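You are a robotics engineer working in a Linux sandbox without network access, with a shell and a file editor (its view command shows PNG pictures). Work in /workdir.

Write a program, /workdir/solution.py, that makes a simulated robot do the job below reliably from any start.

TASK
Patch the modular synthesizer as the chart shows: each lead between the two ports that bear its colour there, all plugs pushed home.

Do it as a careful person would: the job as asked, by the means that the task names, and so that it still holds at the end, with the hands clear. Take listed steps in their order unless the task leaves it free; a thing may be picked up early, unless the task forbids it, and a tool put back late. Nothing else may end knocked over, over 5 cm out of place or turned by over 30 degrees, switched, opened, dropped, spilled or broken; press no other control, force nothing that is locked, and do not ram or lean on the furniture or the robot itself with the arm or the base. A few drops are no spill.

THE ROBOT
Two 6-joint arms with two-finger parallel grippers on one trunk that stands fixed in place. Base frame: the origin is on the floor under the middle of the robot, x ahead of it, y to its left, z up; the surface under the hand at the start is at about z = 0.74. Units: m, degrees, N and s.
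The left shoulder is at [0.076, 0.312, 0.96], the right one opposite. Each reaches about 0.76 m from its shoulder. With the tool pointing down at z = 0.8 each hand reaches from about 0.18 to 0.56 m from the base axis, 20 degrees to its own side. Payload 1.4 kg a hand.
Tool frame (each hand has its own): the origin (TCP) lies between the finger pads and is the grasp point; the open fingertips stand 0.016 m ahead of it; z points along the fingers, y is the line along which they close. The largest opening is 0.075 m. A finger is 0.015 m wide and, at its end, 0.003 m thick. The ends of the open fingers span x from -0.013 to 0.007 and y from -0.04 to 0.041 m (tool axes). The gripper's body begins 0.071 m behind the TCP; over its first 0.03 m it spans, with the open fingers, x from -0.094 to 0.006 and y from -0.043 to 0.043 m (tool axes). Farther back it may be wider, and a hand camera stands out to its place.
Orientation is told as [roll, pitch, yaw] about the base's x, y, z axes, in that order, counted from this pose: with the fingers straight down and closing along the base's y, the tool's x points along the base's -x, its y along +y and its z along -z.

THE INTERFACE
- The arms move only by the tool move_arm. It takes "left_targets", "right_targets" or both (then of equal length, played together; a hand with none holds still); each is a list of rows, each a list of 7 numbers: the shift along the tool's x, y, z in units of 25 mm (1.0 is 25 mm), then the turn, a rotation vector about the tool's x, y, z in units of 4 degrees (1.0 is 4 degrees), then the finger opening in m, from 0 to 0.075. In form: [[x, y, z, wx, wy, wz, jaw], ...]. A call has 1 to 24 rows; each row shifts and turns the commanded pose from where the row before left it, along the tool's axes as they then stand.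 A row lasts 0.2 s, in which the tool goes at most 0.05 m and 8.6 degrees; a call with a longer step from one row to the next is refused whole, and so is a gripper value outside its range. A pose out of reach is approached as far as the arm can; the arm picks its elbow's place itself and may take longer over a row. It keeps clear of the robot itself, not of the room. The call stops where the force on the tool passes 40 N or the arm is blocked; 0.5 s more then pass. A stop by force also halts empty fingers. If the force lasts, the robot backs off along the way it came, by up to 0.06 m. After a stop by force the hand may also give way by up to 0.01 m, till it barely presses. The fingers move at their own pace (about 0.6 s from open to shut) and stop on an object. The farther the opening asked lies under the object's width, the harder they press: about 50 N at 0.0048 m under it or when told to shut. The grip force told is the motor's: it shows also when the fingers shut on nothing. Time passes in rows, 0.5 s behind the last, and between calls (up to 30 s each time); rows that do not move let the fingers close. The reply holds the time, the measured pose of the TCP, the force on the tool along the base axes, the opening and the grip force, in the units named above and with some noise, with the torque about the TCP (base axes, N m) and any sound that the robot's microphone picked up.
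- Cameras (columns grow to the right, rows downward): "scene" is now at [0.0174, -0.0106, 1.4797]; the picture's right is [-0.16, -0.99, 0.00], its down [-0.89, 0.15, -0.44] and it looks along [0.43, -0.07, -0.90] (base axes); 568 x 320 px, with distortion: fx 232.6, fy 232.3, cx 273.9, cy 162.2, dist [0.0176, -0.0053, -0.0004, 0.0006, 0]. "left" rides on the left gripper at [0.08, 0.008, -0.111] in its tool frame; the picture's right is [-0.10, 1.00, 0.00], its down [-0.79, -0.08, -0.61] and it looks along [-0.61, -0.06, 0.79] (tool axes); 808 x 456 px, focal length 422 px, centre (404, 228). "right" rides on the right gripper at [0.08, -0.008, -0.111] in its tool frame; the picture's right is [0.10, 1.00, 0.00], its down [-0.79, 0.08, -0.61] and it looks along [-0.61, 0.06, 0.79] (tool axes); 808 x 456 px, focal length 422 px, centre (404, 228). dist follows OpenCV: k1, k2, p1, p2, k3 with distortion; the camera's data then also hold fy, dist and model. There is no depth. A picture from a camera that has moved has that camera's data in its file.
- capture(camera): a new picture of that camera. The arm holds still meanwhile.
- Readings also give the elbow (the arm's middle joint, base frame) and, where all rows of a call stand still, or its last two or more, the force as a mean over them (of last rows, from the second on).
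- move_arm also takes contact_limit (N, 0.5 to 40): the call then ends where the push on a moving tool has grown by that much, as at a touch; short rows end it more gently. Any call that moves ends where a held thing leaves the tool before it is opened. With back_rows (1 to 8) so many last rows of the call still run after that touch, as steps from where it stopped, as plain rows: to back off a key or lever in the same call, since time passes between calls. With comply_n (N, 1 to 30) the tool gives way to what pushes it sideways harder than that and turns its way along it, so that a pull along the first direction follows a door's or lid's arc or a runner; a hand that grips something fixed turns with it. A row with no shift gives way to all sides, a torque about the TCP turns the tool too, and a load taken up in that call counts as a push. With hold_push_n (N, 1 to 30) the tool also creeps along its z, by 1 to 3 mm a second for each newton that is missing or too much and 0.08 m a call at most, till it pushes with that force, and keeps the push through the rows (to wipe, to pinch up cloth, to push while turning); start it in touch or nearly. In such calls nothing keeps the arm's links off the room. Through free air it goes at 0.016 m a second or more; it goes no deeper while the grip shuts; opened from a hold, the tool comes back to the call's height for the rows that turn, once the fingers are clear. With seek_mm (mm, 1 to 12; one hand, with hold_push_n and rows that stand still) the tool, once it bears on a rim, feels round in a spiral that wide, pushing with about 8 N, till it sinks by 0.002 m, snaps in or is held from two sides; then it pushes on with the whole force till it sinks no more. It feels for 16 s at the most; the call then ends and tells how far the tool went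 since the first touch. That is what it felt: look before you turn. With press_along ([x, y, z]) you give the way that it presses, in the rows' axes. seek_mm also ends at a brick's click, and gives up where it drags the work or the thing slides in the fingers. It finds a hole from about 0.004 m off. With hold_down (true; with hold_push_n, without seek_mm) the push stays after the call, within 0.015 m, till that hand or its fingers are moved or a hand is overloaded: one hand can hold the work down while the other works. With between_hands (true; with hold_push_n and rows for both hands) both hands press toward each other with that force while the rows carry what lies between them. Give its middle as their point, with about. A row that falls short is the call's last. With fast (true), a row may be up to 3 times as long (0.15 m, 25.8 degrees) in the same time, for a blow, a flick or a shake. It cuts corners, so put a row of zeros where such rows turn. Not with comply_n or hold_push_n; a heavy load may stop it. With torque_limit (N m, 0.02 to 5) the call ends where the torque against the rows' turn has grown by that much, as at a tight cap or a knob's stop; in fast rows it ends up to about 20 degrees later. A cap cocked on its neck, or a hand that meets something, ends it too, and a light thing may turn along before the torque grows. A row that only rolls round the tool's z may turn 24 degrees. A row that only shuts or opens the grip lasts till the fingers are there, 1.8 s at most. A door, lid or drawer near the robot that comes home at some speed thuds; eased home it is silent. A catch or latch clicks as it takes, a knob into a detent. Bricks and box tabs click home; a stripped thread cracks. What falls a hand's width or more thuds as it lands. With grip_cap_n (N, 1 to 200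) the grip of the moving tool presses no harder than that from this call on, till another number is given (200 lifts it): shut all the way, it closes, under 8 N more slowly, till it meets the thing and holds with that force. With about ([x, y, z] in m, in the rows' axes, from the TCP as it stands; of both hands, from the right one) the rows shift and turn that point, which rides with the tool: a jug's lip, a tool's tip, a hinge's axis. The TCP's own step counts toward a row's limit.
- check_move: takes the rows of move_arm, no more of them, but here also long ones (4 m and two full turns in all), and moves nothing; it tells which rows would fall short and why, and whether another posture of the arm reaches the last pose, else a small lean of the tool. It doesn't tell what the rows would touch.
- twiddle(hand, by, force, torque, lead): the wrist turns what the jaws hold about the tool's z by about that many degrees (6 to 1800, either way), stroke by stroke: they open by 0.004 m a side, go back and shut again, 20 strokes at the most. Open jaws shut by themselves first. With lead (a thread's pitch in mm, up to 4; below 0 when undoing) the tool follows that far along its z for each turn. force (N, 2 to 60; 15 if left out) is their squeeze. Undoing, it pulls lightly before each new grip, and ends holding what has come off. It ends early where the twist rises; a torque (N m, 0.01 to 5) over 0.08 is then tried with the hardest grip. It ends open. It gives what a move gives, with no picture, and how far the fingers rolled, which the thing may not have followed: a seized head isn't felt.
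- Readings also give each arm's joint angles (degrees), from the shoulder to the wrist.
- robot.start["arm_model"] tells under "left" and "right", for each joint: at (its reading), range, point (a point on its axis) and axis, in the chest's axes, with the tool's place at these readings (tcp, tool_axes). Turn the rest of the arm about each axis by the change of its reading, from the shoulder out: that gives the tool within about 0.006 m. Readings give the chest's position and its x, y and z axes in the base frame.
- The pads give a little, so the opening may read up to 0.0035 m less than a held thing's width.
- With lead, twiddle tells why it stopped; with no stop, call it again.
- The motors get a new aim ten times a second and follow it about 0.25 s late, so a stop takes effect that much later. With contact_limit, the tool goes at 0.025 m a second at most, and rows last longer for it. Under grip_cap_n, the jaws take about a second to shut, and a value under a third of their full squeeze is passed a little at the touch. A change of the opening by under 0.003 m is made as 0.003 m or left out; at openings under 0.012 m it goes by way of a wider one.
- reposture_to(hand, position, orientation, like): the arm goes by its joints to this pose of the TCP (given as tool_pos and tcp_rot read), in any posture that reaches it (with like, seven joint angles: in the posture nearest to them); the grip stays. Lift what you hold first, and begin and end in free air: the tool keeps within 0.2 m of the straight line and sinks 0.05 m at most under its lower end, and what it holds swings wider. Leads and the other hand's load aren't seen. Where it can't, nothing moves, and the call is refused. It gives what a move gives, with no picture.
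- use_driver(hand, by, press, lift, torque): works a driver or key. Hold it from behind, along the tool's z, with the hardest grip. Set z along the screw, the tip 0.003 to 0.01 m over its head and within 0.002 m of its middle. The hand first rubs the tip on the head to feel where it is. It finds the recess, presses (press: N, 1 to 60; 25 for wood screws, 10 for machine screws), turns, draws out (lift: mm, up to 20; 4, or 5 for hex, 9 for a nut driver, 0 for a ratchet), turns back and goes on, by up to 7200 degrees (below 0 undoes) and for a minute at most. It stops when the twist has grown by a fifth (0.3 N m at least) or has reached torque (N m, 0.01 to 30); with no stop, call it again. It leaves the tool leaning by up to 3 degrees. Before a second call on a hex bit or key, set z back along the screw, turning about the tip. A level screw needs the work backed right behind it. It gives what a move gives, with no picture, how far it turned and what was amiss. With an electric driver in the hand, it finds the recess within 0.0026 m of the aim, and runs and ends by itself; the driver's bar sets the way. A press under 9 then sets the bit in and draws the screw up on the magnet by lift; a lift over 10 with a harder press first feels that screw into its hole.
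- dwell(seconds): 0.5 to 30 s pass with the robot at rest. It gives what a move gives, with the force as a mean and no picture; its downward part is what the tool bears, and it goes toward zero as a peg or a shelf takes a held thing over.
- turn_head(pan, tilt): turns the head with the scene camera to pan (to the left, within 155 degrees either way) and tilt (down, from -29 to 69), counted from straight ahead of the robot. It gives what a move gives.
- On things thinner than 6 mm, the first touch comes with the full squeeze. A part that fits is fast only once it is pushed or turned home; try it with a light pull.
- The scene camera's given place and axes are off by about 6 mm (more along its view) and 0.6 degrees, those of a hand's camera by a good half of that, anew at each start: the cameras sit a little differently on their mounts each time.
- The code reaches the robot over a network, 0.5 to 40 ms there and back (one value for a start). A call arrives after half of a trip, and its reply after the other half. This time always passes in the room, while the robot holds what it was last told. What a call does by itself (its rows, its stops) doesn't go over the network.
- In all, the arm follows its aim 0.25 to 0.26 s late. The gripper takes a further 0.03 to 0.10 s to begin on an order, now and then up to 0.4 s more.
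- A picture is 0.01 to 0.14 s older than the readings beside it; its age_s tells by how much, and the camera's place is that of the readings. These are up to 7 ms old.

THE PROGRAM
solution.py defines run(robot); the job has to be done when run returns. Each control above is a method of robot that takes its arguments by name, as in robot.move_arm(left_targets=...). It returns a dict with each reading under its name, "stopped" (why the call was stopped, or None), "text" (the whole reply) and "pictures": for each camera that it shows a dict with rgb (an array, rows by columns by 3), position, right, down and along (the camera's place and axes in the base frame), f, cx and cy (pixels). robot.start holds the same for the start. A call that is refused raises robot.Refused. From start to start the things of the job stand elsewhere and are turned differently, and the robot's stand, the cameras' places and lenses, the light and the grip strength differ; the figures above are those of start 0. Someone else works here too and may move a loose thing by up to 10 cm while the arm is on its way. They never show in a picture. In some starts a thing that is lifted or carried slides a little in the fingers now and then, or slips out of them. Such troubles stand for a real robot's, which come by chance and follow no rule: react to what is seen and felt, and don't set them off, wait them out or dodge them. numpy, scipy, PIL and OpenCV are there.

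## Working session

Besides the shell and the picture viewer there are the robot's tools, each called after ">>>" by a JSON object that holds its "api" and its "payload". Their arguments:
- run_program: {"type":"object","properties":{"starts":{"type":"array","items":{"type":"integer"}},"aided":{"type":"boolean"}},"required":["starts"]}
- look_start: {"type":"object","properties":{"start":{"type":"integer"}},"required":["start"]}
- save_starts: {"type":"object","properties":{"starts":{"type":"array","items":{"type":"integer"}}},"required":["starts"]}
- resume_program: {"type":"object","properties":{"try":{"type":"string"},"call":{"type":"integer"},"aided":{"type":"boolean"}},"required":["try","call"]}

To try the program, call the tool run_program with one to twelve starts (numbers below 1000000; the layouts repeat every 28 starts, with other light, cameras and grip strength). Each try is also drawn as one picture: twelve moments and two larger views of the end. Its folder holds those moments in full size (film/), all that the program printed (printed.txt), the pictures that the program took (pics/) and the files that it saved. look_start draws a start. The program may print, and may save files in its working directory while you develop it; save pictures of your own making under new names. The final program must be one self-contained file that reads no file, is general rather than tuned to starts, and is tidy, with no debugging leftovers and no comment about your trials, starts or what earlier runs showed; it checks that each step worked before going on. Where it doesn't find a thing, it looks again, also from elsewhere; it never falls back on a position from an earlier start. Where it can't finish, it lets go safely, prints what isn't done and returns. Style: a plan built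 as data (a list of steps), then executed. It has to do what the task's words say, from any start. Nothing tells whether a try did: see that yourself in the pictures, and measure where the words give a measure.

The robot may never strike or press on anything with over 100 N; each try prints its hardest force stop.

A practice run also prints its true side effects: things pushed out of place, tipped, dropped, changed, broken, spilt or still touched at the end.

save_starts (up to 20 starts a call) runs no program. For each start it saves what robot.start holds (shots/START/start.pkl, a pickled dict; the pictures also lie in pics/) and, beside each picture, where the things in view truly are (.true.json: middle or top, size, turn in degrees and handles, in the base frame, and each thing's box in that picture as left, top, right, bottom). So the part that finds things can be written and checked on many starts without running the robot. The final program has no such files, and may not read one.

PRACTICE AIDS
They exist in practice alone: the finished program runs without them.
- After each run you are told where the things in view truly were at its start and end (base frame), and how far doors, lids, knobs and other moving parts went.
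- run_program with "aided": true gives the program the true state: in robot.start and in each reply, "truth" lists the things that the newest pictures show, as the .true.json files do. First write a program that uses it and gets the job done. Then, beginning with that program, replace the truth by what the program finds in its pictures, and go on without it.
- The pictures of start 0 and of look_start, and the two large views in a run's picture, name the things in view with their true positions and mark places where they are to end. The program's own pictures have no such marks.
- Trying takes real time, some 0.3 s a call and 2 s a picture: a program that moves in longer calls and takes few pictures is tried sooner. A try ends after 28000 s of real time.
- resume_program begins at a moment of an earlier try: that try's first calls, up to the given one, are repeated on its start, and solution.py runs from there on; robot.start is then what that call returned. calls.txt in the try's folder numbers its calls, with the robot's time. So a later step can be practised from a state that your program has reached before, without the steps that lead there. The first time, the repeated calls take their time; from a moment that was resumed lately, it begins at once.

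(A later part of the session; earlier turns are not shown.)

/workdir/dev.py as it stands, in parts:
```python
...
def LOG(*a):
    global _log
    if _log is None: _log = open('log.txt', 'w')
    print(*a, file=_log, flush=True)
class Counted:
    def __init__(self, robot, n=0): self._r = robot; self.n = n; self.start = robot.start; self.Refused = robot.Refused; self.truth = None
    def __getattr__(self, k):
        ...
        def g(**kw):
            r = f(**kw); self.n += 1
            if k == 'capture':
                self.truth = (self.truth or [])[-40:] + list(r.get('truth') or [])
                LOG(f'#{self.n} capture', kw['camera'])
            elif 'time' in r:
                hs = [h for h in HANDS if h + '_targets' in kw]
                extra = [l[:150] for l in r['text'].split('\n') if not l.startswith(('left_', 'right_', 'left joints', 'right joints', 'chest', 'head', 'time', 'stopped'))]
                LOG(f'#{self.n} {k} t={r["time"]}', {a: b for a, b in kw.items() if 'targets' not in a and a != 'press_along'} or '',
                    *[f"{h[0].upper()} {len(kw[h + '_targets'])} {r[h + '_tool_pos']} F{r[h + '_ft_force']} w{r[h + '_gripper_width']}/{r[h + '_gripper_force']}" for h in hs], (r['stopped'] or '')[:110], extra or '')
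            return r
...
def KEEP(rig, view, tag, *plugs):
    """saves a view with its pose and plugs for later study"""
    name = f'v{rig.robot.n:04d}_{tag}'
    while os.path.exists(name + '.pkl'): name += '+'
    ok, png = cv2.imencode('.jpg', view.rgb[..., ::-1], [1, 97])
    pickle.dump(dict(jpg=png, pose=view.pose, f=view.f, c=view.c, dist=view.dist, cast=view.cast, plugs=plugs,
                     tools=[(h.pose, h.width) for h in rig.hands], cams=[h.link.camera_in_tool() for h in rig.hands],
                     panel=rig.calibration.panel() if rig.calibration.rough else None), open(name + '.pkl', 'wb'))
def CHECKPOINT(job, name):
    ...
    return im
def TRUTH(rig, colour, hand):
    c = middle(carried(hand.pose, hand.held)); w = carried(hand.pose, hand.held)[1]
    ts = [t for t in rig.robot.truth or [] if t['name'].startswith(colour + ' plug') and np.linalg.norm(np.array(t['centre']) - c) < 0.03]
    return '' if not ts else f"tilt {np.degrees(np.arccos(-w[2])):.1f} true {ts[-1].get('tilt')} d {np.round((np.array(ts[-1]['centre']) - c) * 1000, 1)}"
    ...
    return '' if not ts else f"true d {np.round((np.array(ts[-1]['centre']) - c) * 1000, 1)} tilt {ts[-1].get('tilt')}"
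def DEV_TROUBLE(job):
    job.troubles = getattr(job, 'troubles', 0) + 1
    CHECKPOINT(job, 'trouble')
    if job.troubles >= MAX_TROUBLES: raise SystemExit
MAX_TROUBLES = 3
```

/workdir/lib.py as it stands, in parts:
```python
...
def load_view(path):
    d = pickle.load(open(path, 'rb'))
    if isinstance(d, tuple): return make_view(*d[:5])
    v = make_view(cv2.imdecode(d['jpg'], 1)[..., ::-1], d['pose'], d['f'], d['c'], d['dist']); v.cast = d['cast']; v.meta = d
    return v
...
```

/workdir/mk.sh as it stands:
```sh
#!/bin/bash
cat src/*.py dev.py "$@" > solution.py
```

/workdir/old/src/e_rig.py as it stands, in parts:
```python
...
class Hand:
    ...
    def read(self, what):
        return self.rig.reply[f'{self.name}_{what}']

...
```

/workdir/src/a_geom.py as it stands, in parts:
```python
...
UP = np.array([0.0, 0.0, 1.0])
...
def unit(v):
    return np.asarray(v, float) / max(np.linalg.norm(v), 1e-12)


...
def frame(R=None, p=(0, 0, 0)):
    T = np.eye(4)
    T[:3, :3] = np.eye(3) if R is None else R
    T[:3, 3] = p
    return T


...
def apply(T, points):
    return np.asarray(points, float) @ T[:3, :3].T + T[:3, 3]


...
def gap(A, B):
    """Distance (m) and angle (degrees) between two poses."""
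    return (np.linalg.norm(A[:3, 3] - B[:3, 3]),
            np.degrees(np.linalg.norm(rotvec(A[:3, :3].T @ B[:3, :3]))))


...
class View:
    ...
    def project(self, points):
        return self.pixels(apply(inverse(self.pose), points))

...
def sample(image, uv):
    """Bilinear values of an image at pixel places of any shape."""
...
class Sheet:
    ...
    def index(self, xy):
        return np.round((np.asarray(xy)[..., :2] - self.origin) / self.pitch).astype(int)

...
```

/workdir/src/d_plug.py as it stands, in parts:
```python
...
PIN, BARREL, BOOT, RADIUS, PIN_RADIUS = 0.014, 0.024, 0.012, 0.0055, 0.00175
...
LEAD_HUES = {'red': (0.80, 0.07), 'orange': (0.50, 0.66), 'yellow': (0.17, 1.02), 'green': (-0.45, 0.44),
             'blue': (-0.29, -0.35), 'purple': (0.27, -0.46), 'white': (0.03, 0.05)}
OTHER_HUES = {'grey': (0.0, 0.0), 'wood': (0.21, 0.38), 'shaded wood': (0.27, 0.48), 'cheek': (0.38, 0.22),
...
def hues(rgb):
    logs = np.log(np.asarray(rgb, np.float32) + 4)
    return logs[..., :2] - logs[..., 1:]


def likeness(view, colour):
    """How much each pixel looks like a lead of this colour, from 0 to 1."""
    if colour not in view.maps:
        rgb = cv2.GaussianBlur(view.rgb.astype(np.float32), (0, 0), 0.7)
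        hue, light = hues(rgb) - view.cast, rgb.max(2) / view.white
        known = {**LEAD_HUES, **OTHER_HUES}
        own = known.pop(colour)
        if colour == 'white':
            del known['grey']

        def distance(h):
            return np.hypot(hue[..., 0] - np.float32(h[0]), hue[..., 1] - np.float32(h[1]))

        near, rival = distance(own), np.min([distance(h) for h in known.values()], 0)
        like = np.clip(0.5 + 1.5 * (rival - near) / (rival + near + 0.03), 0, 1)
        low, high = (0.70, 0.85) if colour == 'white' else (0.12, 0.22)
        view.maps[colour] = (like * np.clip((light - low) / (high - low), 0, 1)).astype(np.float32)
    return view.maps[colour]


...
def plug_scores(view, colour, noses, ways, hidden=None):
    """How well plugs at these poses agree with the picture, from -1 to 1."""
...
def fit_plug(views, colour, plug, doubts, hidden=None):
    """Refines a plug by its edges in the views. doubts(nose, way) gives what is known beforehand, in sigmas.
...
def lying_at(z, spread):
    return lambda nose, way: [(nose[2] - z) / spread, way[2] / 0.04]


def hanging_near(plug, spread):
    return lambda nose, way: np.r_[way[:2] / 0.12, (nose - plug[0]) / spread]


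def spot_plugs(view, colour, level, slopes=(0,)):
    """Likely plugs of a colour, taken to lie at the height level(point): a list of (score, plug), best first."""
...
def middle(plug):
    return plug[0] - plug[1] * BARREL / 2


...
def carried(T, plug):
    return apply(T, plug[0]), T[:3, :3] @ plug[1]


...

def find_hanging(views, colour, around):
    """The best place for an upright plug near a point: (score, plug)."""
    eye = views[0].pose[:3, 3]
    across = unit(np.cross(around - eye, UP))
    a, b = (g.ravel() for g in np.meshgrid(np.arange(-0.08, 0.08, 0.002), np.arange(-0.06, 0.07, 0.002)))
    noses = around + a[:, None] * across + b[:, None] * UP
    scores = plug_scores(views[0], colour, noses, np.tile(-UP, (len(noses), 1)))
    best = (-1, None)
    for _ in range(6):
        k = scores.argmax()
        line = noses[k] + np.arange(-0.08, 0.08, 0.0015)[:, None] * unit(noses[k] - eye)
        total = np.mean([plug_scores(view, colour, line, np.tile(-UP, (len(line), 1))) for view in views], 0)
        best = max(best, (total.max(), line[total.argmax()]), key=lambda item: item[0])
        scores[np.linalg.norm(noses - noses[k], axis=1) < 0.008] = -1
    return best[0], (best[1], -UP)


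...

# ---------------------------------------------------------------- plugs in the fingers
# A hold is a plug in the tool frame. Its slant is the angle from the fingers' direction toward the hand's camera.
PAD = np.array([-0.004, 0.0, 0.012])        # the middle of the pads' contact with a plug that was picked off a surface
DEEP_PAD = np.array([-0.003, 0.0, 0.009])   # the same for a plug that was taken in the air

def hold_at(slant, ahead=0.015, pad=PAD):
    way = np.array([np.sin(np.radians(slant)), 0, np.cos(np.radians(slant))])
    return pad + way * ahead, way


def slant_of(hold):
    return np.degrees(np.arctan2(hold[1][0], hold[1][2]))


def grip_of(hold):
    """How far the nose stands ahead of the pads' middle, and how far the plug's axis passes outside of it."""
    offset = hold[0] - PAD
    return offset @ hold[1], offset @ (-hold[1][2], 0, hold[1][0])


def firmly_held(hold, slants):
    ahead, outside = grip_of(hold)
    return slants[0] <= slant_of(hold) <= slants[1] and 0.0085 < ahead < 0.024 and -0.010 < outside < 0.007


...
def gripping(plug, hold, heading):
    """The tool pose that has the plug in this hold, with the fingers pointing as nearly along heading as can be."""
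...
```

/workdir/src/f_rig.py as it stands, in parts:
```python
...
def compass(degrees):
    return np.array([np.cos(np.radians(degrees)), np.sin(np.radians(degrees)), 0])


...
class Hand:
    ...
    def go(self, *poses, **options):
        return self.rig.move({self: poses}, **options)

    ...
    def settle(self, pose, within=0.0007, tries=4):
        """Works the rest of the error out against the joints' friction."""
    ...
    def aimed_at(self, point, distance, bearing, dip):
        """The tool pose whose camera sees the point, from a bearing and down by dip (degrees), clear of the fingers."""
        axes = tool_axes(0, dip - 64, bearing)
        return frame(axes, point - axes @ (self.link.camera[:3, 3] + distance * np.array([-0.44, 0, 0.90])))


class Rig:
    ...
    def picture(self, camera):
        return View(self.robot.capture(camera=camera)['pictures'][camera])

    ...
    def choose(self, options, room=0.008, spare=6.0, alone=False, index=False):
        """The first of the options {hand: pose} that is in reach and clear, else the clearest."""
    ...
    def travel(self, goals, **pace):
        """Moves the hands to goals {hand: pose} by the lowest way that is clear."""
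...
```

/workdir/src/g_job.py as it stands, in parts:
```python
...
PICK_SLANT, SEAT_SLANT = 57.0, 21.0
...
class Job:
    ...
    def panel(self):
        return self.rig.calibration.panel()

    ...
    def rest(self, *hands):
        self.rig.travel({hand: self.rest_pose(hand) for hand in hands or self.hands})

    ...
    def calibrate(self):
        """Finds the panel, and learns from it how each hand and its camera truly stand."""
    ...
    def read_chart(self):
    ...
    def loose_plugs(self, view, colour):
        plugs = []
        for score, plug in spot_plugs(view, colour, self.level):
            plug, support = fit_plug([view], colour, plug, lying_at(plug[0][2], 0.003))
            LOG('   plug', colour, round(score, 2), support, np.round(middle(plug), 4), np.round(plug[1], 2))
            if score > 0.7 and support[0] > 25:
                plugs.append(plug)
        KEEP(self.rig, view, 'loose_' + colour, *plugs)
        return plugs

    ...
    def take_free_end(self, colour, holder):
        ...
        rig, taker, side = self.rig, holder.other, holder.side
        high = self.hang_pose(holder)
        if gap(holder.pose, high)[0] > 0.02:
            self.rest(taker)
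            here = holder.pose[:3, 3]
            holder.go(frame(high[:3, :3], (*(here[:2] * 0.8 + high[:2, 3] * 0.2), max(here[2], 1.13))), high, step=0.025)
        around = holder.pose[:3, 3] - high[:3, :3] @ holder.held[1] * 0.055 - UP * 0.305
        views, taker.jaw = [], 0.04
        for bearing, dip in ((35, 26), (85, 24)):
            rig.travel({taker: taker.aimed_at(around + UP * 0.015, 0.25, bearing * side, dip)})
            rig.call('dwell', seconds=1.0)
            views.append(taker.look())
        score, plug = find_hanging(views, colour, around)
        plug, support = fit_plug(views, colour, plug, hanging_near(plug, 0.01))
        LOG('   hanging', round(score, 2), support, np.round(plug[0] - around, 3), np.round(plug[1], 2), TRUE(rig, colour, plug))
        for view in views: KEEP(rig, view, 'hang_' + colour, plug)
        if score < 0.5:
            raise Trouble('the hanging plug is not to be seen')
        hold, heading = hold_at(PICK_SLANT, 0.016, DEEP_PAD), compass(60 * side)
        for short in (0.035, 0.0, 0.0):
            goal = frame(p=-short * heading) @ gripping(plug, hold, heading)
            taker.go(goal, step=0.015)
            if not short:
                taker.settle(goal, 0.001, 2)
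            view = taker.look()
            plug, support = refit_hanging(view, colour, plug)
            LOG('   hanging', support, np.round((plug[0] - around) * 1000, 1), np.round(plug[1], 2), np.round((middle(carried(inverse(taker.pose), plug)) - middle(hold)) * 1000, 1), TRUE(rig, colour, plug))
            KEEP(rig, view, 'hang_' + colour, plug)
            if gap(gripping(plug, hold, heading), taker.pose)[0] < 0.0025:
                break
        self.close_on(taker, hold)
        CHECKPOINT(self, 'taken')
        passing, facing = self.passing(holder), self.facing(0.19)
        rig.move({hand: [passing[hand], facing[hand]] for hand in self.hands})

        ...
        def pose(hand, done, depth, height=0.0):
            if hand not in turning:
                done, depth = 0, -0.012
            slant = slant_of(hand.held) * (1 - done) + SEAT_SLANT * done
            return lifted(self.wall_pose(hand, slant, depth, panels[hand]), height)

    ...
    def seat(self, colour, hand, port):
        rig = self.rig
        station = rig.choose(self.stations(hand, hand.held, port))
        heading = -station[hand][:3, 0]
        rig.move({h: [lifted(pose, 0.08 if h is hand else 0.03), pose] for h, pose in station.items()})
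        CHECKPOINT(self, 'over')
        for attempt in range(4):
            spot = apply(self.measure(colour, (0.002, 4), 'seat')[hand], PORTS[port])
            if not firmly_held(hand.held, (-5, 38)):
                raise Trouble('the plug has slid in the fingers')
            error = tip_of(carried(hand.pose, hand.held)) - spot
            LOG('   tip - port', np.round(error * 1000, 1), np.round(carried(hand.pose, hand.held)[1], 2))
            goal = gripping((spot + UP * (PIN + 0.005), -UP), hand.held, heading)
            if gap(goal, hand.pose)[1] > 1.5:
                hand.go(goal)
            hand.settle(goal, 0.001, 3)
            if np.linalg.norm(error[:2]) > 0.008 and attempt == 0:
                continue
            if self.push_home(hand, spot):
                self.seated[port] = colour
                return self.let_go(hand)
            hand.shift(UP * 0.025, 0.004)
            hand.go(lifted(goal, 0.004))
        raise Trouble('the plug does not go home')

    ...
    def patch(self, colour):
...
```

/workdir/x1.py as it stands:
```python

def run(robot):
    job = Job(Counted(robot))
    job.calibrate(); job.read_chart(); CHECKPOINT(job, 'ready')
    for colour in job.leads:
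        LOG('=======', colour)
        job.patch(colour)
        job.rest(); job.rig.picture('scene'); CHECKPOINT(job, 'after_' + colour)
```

View /workdir/view/a.png

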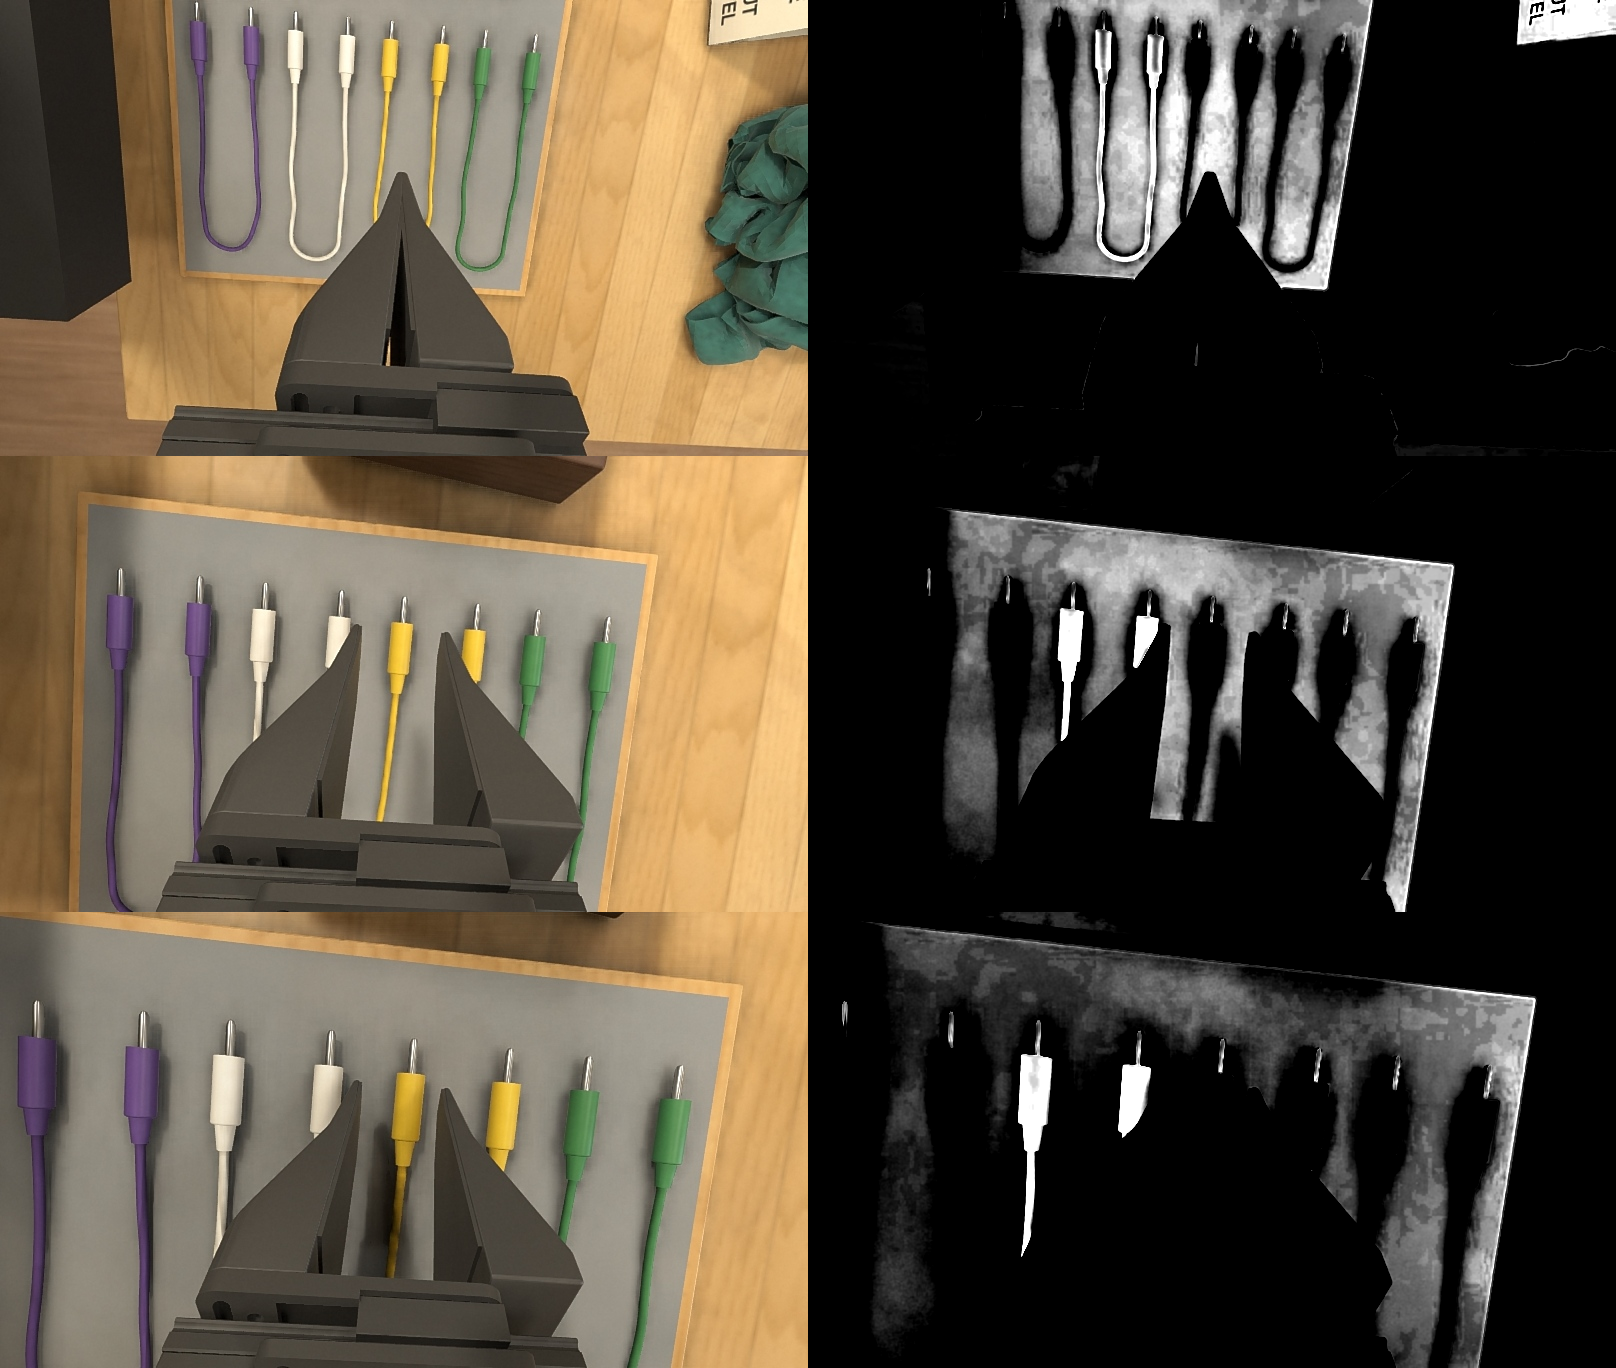

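```bash
cd /workdir && python3 - <<'E'
import re
def sub(path, old, new):
    s=open(path).read(); assert s.count(old)==1,(path,old,s.count(old)); open(path,'w').write(s.replace(old,new))
D='src/d_plug.py'; G='src/g_job.py'
s=open(D).read()
a=s.index('def find_hanging'); b=s.index('# ---------------------------------------------------------------- plugs in the fingers')
s=s[:a]+'''def swung(plug, shifts, tilts):
    """The plug, shifted and tilted about its middle in every combination: (noses, ways)."""
    ways = np.tile([unit(plug[1] + tilt) for tilt in tilts], (len(shifts), 1))
    return middle(plug) + np.repeat(shifts, len(tilts), 0) + ways * BARREL / 2, ways


def swung_in_view(view, plug, wide, high, step):
    across = unit(np.cross(plug[0] - view.pose[:3, 3], UP))
    a, b = np.mgrid[-wide:wide:step, -high:high:step].reshape(2, -1, 1)
    return swung(plug, a * across + b * UP, np.linspace(-0.4, 0.4, 5)[:, None] * across)


def find_hanging(views, colour, around):
    """The best place for a hanging plug near a point: (score, plug)."""
    noses, ways = swung_in_view(views[0], (around, -UP), 0.08, 0.06, 0.0025)
    scores = plug_scores(views[0], colour, noses, ways)
    best = (-1, None)
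    for _ in range(8):
        k = scores.argmax()
        sight = unit(noses[k] - views[0].pose[:3, 3])
        line = swung((noses[k], ways[k]), np.arange(-0.08, 0.08, 0.0015)[:, None] * sight,
                     np.linspace(-0.4, 0.4, 5)[:, None] * sight)
        total = np.mean([plug_scores(view, colour, *line) for view in views], 0) - 0.3 * (1 + line[1][:, 2])
        best = max(best, (total.max(), tuple(part[total.argmax()] for part in line)), key=lambda item: item[0])
        scores[np.linalg.norm(noses - noses[k], axis=1) < 0.008] = -1
    return best


def refit_hanging(view, colour, plug):
    """A hanging plug in one near picture, where its size tells how far off it is; and the edges that bear it out."""
    noses, ways = swung_in_view(view, plug, 0.012, 0.007, 0.001)
    k = (plug_scores(view, colour, noses, ways) + ways @ plug[1]).argmax()
    return fit_plug([view], colour, (noses[k], ways[k]), hanging_near((noses[k], ways[k]), 0.005))


'''+s[b:]
open(D,'w').write(s)
sub(D,"np.r_[way[:2] / 0.12, (nose - plug[0]) / spread]","np.r_[(way - plug[1]) / 0.12, (nose - plug[0]) / spread]")
sub(D,"DEEP_PAD = np.array([-0.003, 0.0, 0.009])  ","DEEP_PAD = np.array([-0.0035, 0.0, 0.010]) ")
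sub(D,'''def firmly_held(hold, slants):
    ahead, outside = grip_of(hold)
    return slants[0] <= slant_of(hold) <= slants[1] and 0.0085 < ahead < 0.024 and -0.010 < outside < 0.007''',
'''def firmly_held(hold, slants, leeway=0.0):
    ahead, outside = grip_of(hold)
    return (slants[0] <= slant_of(hold) <= slants[1]
            and abs(ahead - 0.0165) < 0.0065 + leeway and abs(outside + 0.001) < 0.0075 + leeway)''')
sub(G,"firmly_held(hand.held, (-5, 38))","firmly_held(hand.held, (-5, 40), 0.0025)")
sub(D,"        low, high = (0.70, 0.85) if colour == 'white' else (0.12, 0.22)","        low, high = (0.80, 0.95) if colour == 'white' else (0.12, 0.22)")
sub(G,'''        for bearing, dip in ((35, 26), (85, 24)):
            rig.travel({taker: taker.aimed_at(around + UP * 0.015, 0.25, bearing * side, dip)})
''','''        for bearing in (85, 40):
            rig.travel(rig.choose({taker: taker.aimed_at(around + UP * 0.015, 0.23, bearing * side, dip)}
                                  for dip in (18, 14, 10)))
''')
sub(G,'''        for view in views: KEEP(rig, view, 'hang_' + colour, plug)
        if score < 0.5:''','''        for view in views: KEEP(rig, view, 'hang_' + colour, plug)
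        plug, score = DEV_FIX(rig, colour, plug, around), 1
        if score < 0.5:''')
sub(G,'''        hold, heading = hold_at(PICK_SLANT, 0.016, DEEP_PAD), compass(60 * side)
        for short in (0.035, 0.0, 0.0):
            goal = frame(p=-short * heading) @ gripping(plug, hold, heading)
            taker.go(goal, step=0.015)
            if not short:
                taker.settle(goal, 0.001, 2)
''','''        hold, heading = hold_at(PICK_SLANT, 0.0165, DEEP_PAD), compass(60 * side)
        for short in (0.035, 0.003, 0.0):
            taker.go(frame(p=-short * heading) @ gripping(plug, hold, heading), step=0.015)
''')
sub(G,'''            if gap(gripping(plug, hold, heading), taker.pose)[0] < 0.0025:
                break
''','''            plug = DEV_FIX(rig, colour, plug, around)
            if gap(gripping(plug, hold, heading), taker.pose)[0] < 0.006:
                break
        taker.settle(frame(p=plug[0] - carried(taker.pose, hold)[0]) @ taker.pose, 0.001, 3)
''')
sub(G,"            if score > 0.7 and support[0] > 25:","            if score > 0.6 and support[0] > 28:")
s=open('dev.py').read()
a=s.index('def TRUTH'); b=s.index('def DEV_TROUBLE')
s=s[:a]+'''def gauge(rig):
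    t = getattr(rig.robot, 'synth', None)
    return np.zeros(3) if t is None else (np.array(t['centre']) - apply(rig.calibration.panel(), (0.0395, 0, 0))) * (1, 1, 0)
def true_plug(rig, colour, c, within):
    ts = [t for t in rig.robot.truth or [] if t['name'].startswith(colour + ' plug') and np.linalg.norm(np.array(t['centre']) - gauge(rig) - c) < within]
    return (np.array(ts[-1]['centre']) - gauge(rig), ts[-1].get('tilt')) if ts else None
def TRUTH(rig, colour, hand):
    plug = carried(hand.pose, hand.held)
    return f"tilt {np.degrees(np.arccos(-plug[1][2])):.1f} " + TRUE(rig, colour, plug)
def TRUE(rig, colour, plug):
    t = true_plug(rig, colour, middle(plug), 0.04)
    return '' if not t else f"true d {np.round((t[0] - middle(plug)) * 1000, 1)} tilt {t[1]}"
def DEV_FIX(rig, colour, plug, around):
    t = true_plug(rig, colour, around, 0.12)
    if t and np.linalg.norm(t[0] - middle(plug)) > 0.008:
        LOG('   DEV_FIX used'); return t[0] - UP * 0.011, -UP
    return plug
'''+s[b:]
s=s.replace("                LOG(f'#{self.n} capture', kw['camera'])","                self.synth = ([getattr(self, 'synth')] + [t for t in self.truth if 'synth' in t['name']])[-1]\n                LOG(f'#{self.n} capture', kw['camera'])").replace("self.truth = None","self.truth = None; self.synth = None")
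s=s.replace("tools=[(h.pose, h.width) for h in rig.hands],","truth=[(t['name'], np.array(t['centre']) - gauge(rig), t.get('tilt')) for t in (rig.robot.truth or [])[-30:] if 'plug' in t['name']],\n                     tools=[(h.pose, h.width) for h in rig.hands],")
s=s.replace("MAX_TROUBLES = 3","MAX_TROUBLES = 5")
open('dev.py','w').write(s)
open('x1.py','w').write('''
def run(robot):
    job = Job(Counted(robot))
    job.calibrate(); job.read_chart(); CHECKPOINT(job, 'ready')
    for colour in ['white', 'yellow', 'orange', 'green', 'blue', 'purple', 'red']:
        LOG('=======', colour)
        job.patch(colour)
        job.rest(); job.rig.picture('scene'); CHECKPOINT(job, 'after_' + colour)
''')
E
cat > t5.py <<'E'
from lib import *
import time
for n,c,ar in (('0047','red',None),('0107','red',None),('0181','orange',None)):
    vs=[load_view(f'runs/033_start0/v{n}_hang_{c}{p}.pkl') for p in ('+','')]
    ref=vs[0].meta['plugs'][0]
    t=time.time(); s,p=find_hanging(vs,c,ref[0]+[.01,.01,0]); print(s,(p[0]-ref[0])*1000,p[1],time.time()-t)
    p,sup=fit_plug(vs,c,p,hanging_near(p,0.01)); print(sup,(p[0]-ref[0])*1000,p[1])
for f in sorted(glob.glob('runs/033_start0/v02[2-9]*loose_yellow*.pkl'))[1:]:
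    v=load_view(f); print([ (round(s,2),middle(p)) for s,p in spot_plugs(v,'white',lambda p:0.752)])
E
python3 t5.py; ./mk.sh x1.py; python3 -c "import solution"; cat shots/0/pics/*scene.true.json | head -c 900
```

```text
0.7479861203330354 [1.397 2.86  1.699] [ 0.  0. -1.] 0.4571681022644043
[36, 26] [-0.12   0.172  2.441] [-0.019 -0.098 -0.995]
0.7631141731608607 [-1.993 -0.838 -0.969] [ 0.102  0.277 -0.955] 0.3957357406616211
[25, 27] [-0.055  0.048  0.269] [ 0.171  0.356 -0.919]
0.5167432586269469 [-6.155 -7.472 -4.468] [-0.291 -0.338 -0.895] 0.42406582832336426
[15, 40] [-0.975 -3.456 -7.397] [-0.013 -0.107 -0.994]
[(np.float64(0.62), array([ 0.303, -0.258,  0.752])), (np.float64(0.6), array([ 0.584, -0.207,  0.752])), (np.float64(0.57), array([ 0.578, -0.177,  0.752])), (np.float64(0.56), array([ 0.265, -0.259,  0.752]))]
[(np.float64(0.88), array([ 0.264, -0.255,  0.752])), (np.float64(0.65), array([ 0.303, -0.244,  0.752]))]
[(np.float64(0.89), array([ 0.265, -0.256,  0.752])), (np.float64(0.71), array([ 0.304, -0.246,  0.752]))]
{"time_s": 0.0, "things": [{"name": "red patch lead", "centre": [0.325, 0.353, 0.751], "corners": [[0.344, 0.279, 0.754], [0.339, 0.41, 0.751], [0.31, 0.412, 0.751], [0.306, 0.279, 0.754]], "top_z": 0.754, "box": [130, 180, 172, 199]}, {"name": "red plug", "centre": [0.306, 0.256, 0.754], "size": [0.011, 0.011, 0.05], "yaw": 31.0, "tilt": 90, "foot_top_z": [0.749, 0.76], "box": [172, 188, 187, 192]}, {"name": "red plug", "centre": [0.344, 0.256, 0.754], "size": [0.011, 0.011, 0.05], "yaw": 89.0, "tilt": 90, "foot_top_z": [0.749, 0.76], "box": [172, 178, 187, 182]}, {"name": "orange patch lead", "centre": [0.398, 0.353, 0.751], "corners": [[0.416, 0.279, 0.754], [0.415, 0.413, 0.751], [0.385, 0.415, 0.751], [0.378, 0.279, 0.754]], "top_z":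 0.754, "box": [131, 161, 173, 178]}, {"name": "orange plug", "centre": [0.378, 0.256, 0.754], "size": [0.011, 0.011, 0.05], "yaw": 38.0, "tilt": 90, "f
```

```bash
cd /workdir && cat > t5.py <<'E'
from lib import *
for f in sorted(glob.glob('runs/033_start0/v02[2-9]*loose_yellow*.pkl'))[1:]:
    v=load_view(f); p=(np.array([0.2645,-0.244,0.752]),np.array([0,1.,0]))
    p,sup=fit_plug([v],'white',p,lying_at(0.752,0.003))
    pts=np.array([p[0]+p[1]*s+np.array([a,0,0]) for s in (-0.006,-0.012,-0.018) for a in (-.004,-.002,0,.002,.004,.009)])
    rgb=sample(v.rgb,v.project(pts)); print(sup,v.cast,np.c_[rgb,hues(rgb)-v.cast][6:12])
E
python3 t5.py
```

```text
[40] [0.05  0.086] [[245.    233.    208.     -0.001   0.026]
 [255.    250.    227.     -0.031   0.009]
 [254.    255.    235.     -0.054  -0.005]
 [252.    246.    223.     -0.026   0.011]
 [233.    222.    200.     -0.003   0.017]
 [105.    101.     90.     -0.013   0.025]]
[40] [0.05  0.086] [[244.    230.    203.      0.008   0.037]
 [254.    242.    216.     -0.003   0.026]
 [255.    244.    218.     -0.007   0.025]
 [242.    228.    202.      0.008   0.033]
 [198.    186.    162.      0.011   0.049]
 [ 97.     93.     82.     -0.01    0.035]]
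[33] [0.05  0.086] [[239.    225.    198.      0.009   0.04 ]
 [245.    234.    211.     -0.005   0.016]
 [242.    234.    212.     -0.017   0.011]
 [234.    223.    201.     -0.003   0.016]
 [201.    190.    170.      0.005   0.023]
 [ 81.     80.     72.     -0.038   0.014]]
```

```bash
cd /workdir && sed -i "s/'white': (0.03, 0.05)}/'white': (0.0, 0.025)}/" src/d_plug.py && cat > t5.py <<'E'
from lib import *
for f in sorted(glob.glob('runs/033_start0/v02[2-9]*loose_yellow*.pkl'))[1:]:
    v=load_view(f); print([ (round(s,2),middle(p)) for s,p in spot_plugs(v,'white',lambda p:0.752)])
E
python3 t5.py; ./mk.sh x1.py
```

```text
[(np.float64(0.85), array([ 0.304, -0.254,  0.752])), (np.float64(0.81), array([ 0.265, -0.253,  0.752]))]
[(np.float64(0.88), array([ 0.264, -0.255,  0.752])), (np.float64(0.67), array([ 0.304, -0.245,  0.752]))]
[(np.float64(0.9), array([ 0.265, -0.256,  0.752])), (np.float64(0.71), array([ 0.304, -0.246,  0.752]))]
```

>>> {"api": "run_program", "payload": {"starts": [0,5,8,13], "aided": true}}

```text
start 0: the program ran to its end; ended at 227 s after 182 calls; force stops 1, the hardest at 40 N; side effects: yellow patch a is still touched; yellow patch is still touched; picture: runs/034_start0/film.png
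truly, at the start (base frame, m): red patch lead middle [0.325, 0.353, 0.751]; red plug middle [0.306, 0.256, 0.754], turned 31.0 degrees; red plug middle [0.344, 0.256, 0.754], turned 89.0 degrees; orange patch lead middle [0.398, 0.353, 0.751]; orange plug middle [0.378, 0.256, 0.754], turned 38.0 degrees; orange plug middle [0.416, 0.256, 0.754], turned 161.0 degrees; yellow patch lead middle [0.36, -0.352, 0.751]; yellow plug middle [0.34, -0.256, 0.754], turned 92.0 degrees; yellow plug middle [0.378, -0.256, 0.754], turned 144.0 degrees; green patch lead middle [0.43, -0.352, 0.751]; green plug middle [0.41, -0.255, 0.754], turned 165.0 degrees; green plug middle [0.448, -0.255, 0.754], turned 21.0 degrees; blue patch lead middle [0.254, 0.353, 0.751]; blue plug middle [0.234, 0.256, 0.754], turned 37.0 degrees; blue plug middle [0.272, 0.256, 0.754], turned 50.0 degrees; purple patch lead middle [0.22, -0.353, 0.751]
truly, at the end (base frame, m): yellow patch lead middle [0.373, -0.222, 1.099]; yellow plug middle [0.365, -0.146, 1.211], turned -7.0 degrees; yellow plug middle [0.392, -0.249, 0.934], turned 66.0 degrees; green patch lead middle [0.43, -0.352, 0.751]; green plug middle [0.41, -0.255, 0.755], turned 165.0 degrees; green plug middle [0.448, -0.255, 0.754], turned 28.0 degrees; purple patch lead middle [0.22, -0.353, 0.751]; purple plug middle [0.2, -0.257, 0.754], turned 128.0 degrees; purple plug middle [0.238, -0.257, 0.754], turned 148.0 degrees; white patch lead middle [0.385, -0.091, 0.836]; white plug middle [0.319, -0.043, 0.799], turned 64.0 degrees; wide lead board middle [0.325, -0.32, 0.744], turned -90.0 degrees; modular synthesizer middle [0.363, -0.001, 0.77], turned -96.0 degrees; patch chart middle [0.643, 0.001, 0.873], turned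 -79.0 degrees; teal t-shirt middle [0.722, -0.352, 0.784], its own corners (two of the hem, then the upper outer ends) [[0.628, -0.36, 0.743], [0.732, -0.333, 0.742], [0.641, -0.481, 0.752], [0.653, -0.293, 0.741]], the middle of its top edge [0.832, -0.384, 0.744], 12% lying open

start 5: the program ran to its end; ended at 96 s after 73 calls; force stops 0; side effects: none; picture: runs/034_start5/film.png
truly, at the start (base frame, m): red patch lead middle [0.375, 0.355, 0.751]; red plug middle [0.349, 0.26, 0.754], turned 27.0 degrees; red plug middle [0.387, 0.257, 0.754], turned 85.0 degrees; orange patch lead middle [0.448, 0.349, 0.751]; orange plug middle [0.421, 0.254, 0.754], turned 34.0 degrees; orange plug middle [0.459, 0.251, 0.754], turned 157.0 degrees; yellow patch lead middle [0.399, -0.413, 0.751]; yellow plug middle [0.374, -0.318, 0.754], turned 95.0 degrees; yellow plug middle [0.412, -0.315, 0.754], turned 147.0 degrees; green patch lead middle [0.469, -0.409, 0.751]; green plug middle [0.444, -0.313, 0.754], turned 168.0 degrees; green plug middle [0.482, -0.311, 0.754], turned 25.0 degrees; blue patch lead middle [0.304, 0.361, 0.751]; blue plug middle [0.278, 0.265, 0.754], turned 33.0 degrees; blue plug middle [0.315, 0.263, 0.754], turned 45.0 degrees; purple patch lead middle [0.26, -0.422, 0.751]
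truly, at the end (base frame, m): red patch lead middle [0.375, 0.355, 0.751]; red plug middle [0.349, 0.26, 0.754], turned 27.0 degrees; red plug middle [0.387, 0.257, 0.754], turned 85.0 degrees; orange patch lead middle [0.448, 0.349, 0.751]; orange plug middle [0.421, 0.254, 0.754], turned 34.0 degrees; orange plug middle [0.459, 0.251, 0.754], turned 157.0 degrees; yellow patch lead middle [0.399, -0.413, 0.751]; yellow plug middle [0.374, -0.318, 0.754], turned 95.0 degrees; yellow plug middle [0.412, -0.315, 0.754], turned 147.0 degrees; green patch lead middle [0.469, -0.409, 0.751]; green plug middle [0.444, -0.313, 0.754], turned 168.0 degrees; green plug middle [0.482, -0.311, 0.754], turned 25.0 degrees; blue patch lead middle [0.304, 0.361, 0.751]; blue plug middle [0.278, 0.265, 0.754], turned 33.0 degrees; blue plug middle [0.315, 0.263, 0.754], turned 45.0 degrees; purple patch lead middle [0.26, -0.422, 0.751]

start 8: the program ran to its end; ended at 87 s after 71 calls; force stops 0; side effects: none; picture: runs/034_start8/film.png
truly, at the start (base frame, m): red patch lead middle [0.36, 0.347, 0.751]; red plug middle [0.346, 0.249, 0.754], turned 34.0 degrees; red plug middle [0.384, 0.251, 0.754], turned 92.0 degrees; orange patch lead middle [0.433, 0.35, 0.751]; orange plug middle [0.418, 0.253, 0.754], turned 41.0 degrees; orange plug middle [0.456, 0.254, 0.754], turned 164.0 degrees; yellow patch lead middle [0.39, -0.416, 0.751]; yellow plug middle [0.368, -0.32, 0.754], turned 94.0 degrees; yellow plug middle [0.406, -0.319, 0.754], turned 145.0 degrees; green patch lead middle [0.46, -0.414, 0.751]; green plug middle [0.438, -0.318, 0.754], turned 166.0 degrees; green plug middle [0.476, -0.316, 0.754], turned 23.0 degrees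; blue patch lead middle [0.289, 0.344, 0.751]; blue plug middle [0.274, 0.246, 0.754], turned 40.0 degrees; blue plug middle [0.312, 0.248, 0.754], turned 52.0 degrees; purple patch lead middle [0.25, -0.42, 0.751]
truly, at the end (base frame, m): red patch lead middle [0.36, 0.347, 0.751]; red plug middle [0.346, 0.249, 0.754], turned 34.0 degrees; red plug middle [0.384, 0.251, 0.754], turned 92.0 degrees; orange patch lead middle [0.433, 0.35, 0.751]; orange plug middle [0.418, 0.253, 0.754], turned 41.0 degrees; orange plug middle [0.456, 0.254, 0.754], turned 164.0 degrees; yellow patch lead middle [0.39, -0.416, 0.751]; yellow plug middle [0.368, -0.32, 0.754], turned 94.0 degrees; yellow plug middle [0.406, -0.319, 0.754], turned 145.0 degrees; green patch lead middle [0.46, -0.414, 0.751]; green plug middle [0.438, -0.318, 0.754], turned 166.0 degrees; green plug middle [0.476, -0.316, 0.754], turned 23.0 degrees; blue patch lead middle [0.289, 0.344, 0.751]; blue plug middle [0.274, 0.246, 0.754], turned 40.0 degrees; blue plug middle [0.312, 0.248, 0.754], turned 52.0 degrees; purple patch lead middle [0.25, -0.42, 0.751]

start 13: the program ran to its end; ended at 86 s after 71 calls; force stops 0; side effects: none; picture: runs/034_start13/film.png
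truly, at the start (base frame, m): red patch lead middle [0.355, 0.31, 0.751]; red plug middle [0.352, 0.211, 0.754], turned 41.0 degrees; red plug middle [0.39, 0.217, 0.754], turned 99.0 degrees; orange patch lead middle [0.427, 0.321, 0.751]; orange plug middle [0.423, 0.223, 0.754], turned 48.0 degrees; orange plug middle [0.461, 0.229, 0.754], turned 171.0 degrees; yellow patch lead middle [0.375, -0.428, 0.751]; yellow plug middle [0.367, -0.33, 0.754], turned 85.0 degrees; yellow plug middle [0.405, -0.334, 0.754], turned 137.0 degrees; green patch lead middle [0.445, -0.436, 0.751]; green plug middle [0.437, -0.337, 0.754], turned 158.0 degrees; green plug middle [0.474, -0.341, 0.754], turned 15.0 degrees; blue patch lead middle [0.285, 0.299, 0.751]; blue plug middle [0.281, 0.2, 0.754], turned 47.0 degrees; blue plug middle [0.319, 0.206, 0.754], turned 59.0 degrees; purple patch lead middle [0.236, -0.412, 0.751]
truly, at the end (base frame, m): red patch lead middle [0.355, 0.31, 0.751]; red plug middle [0.352, 0.211, 0.754], turned 41.0 degrees; red plug middle [0.39, 0.217, 0.754], turned 99.0 degrees; orange patch lead middle [0.427, 0.321, 0.751]; orange plug middle [0.423, 0.223, 0.754], turned 48.0 degrees; orange plug middle [0.461, 0.229, 0.754], turned 171.0 degrees; yellow patch lead middle [0.375, -0.428, 0.751]; yellow plug middle [0.367, -0.33, 0.754], turned 85.0 degrees; yellow plug middle [0.405, -0.334, 0.754], turned 137.0 degrees; green patch lead middle [0.445, -0.436, 0.751]; green plug middle [0.437, -0.337, 0.754], turned 158.0 degrees; green plug middle [0.474, -0.341, 0.754], turned 15.0 degrees; blue patch lead middle [0.285, 0.299, 0.751]; blue plug middle [0.281, 0.2, 0.754], turned 47.0 degrees; blue plug middle [0.319, 0.206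, 0.754], turned 59.0 degrees; purple patch lead middle [0.236, -0.412, 0.751]
```

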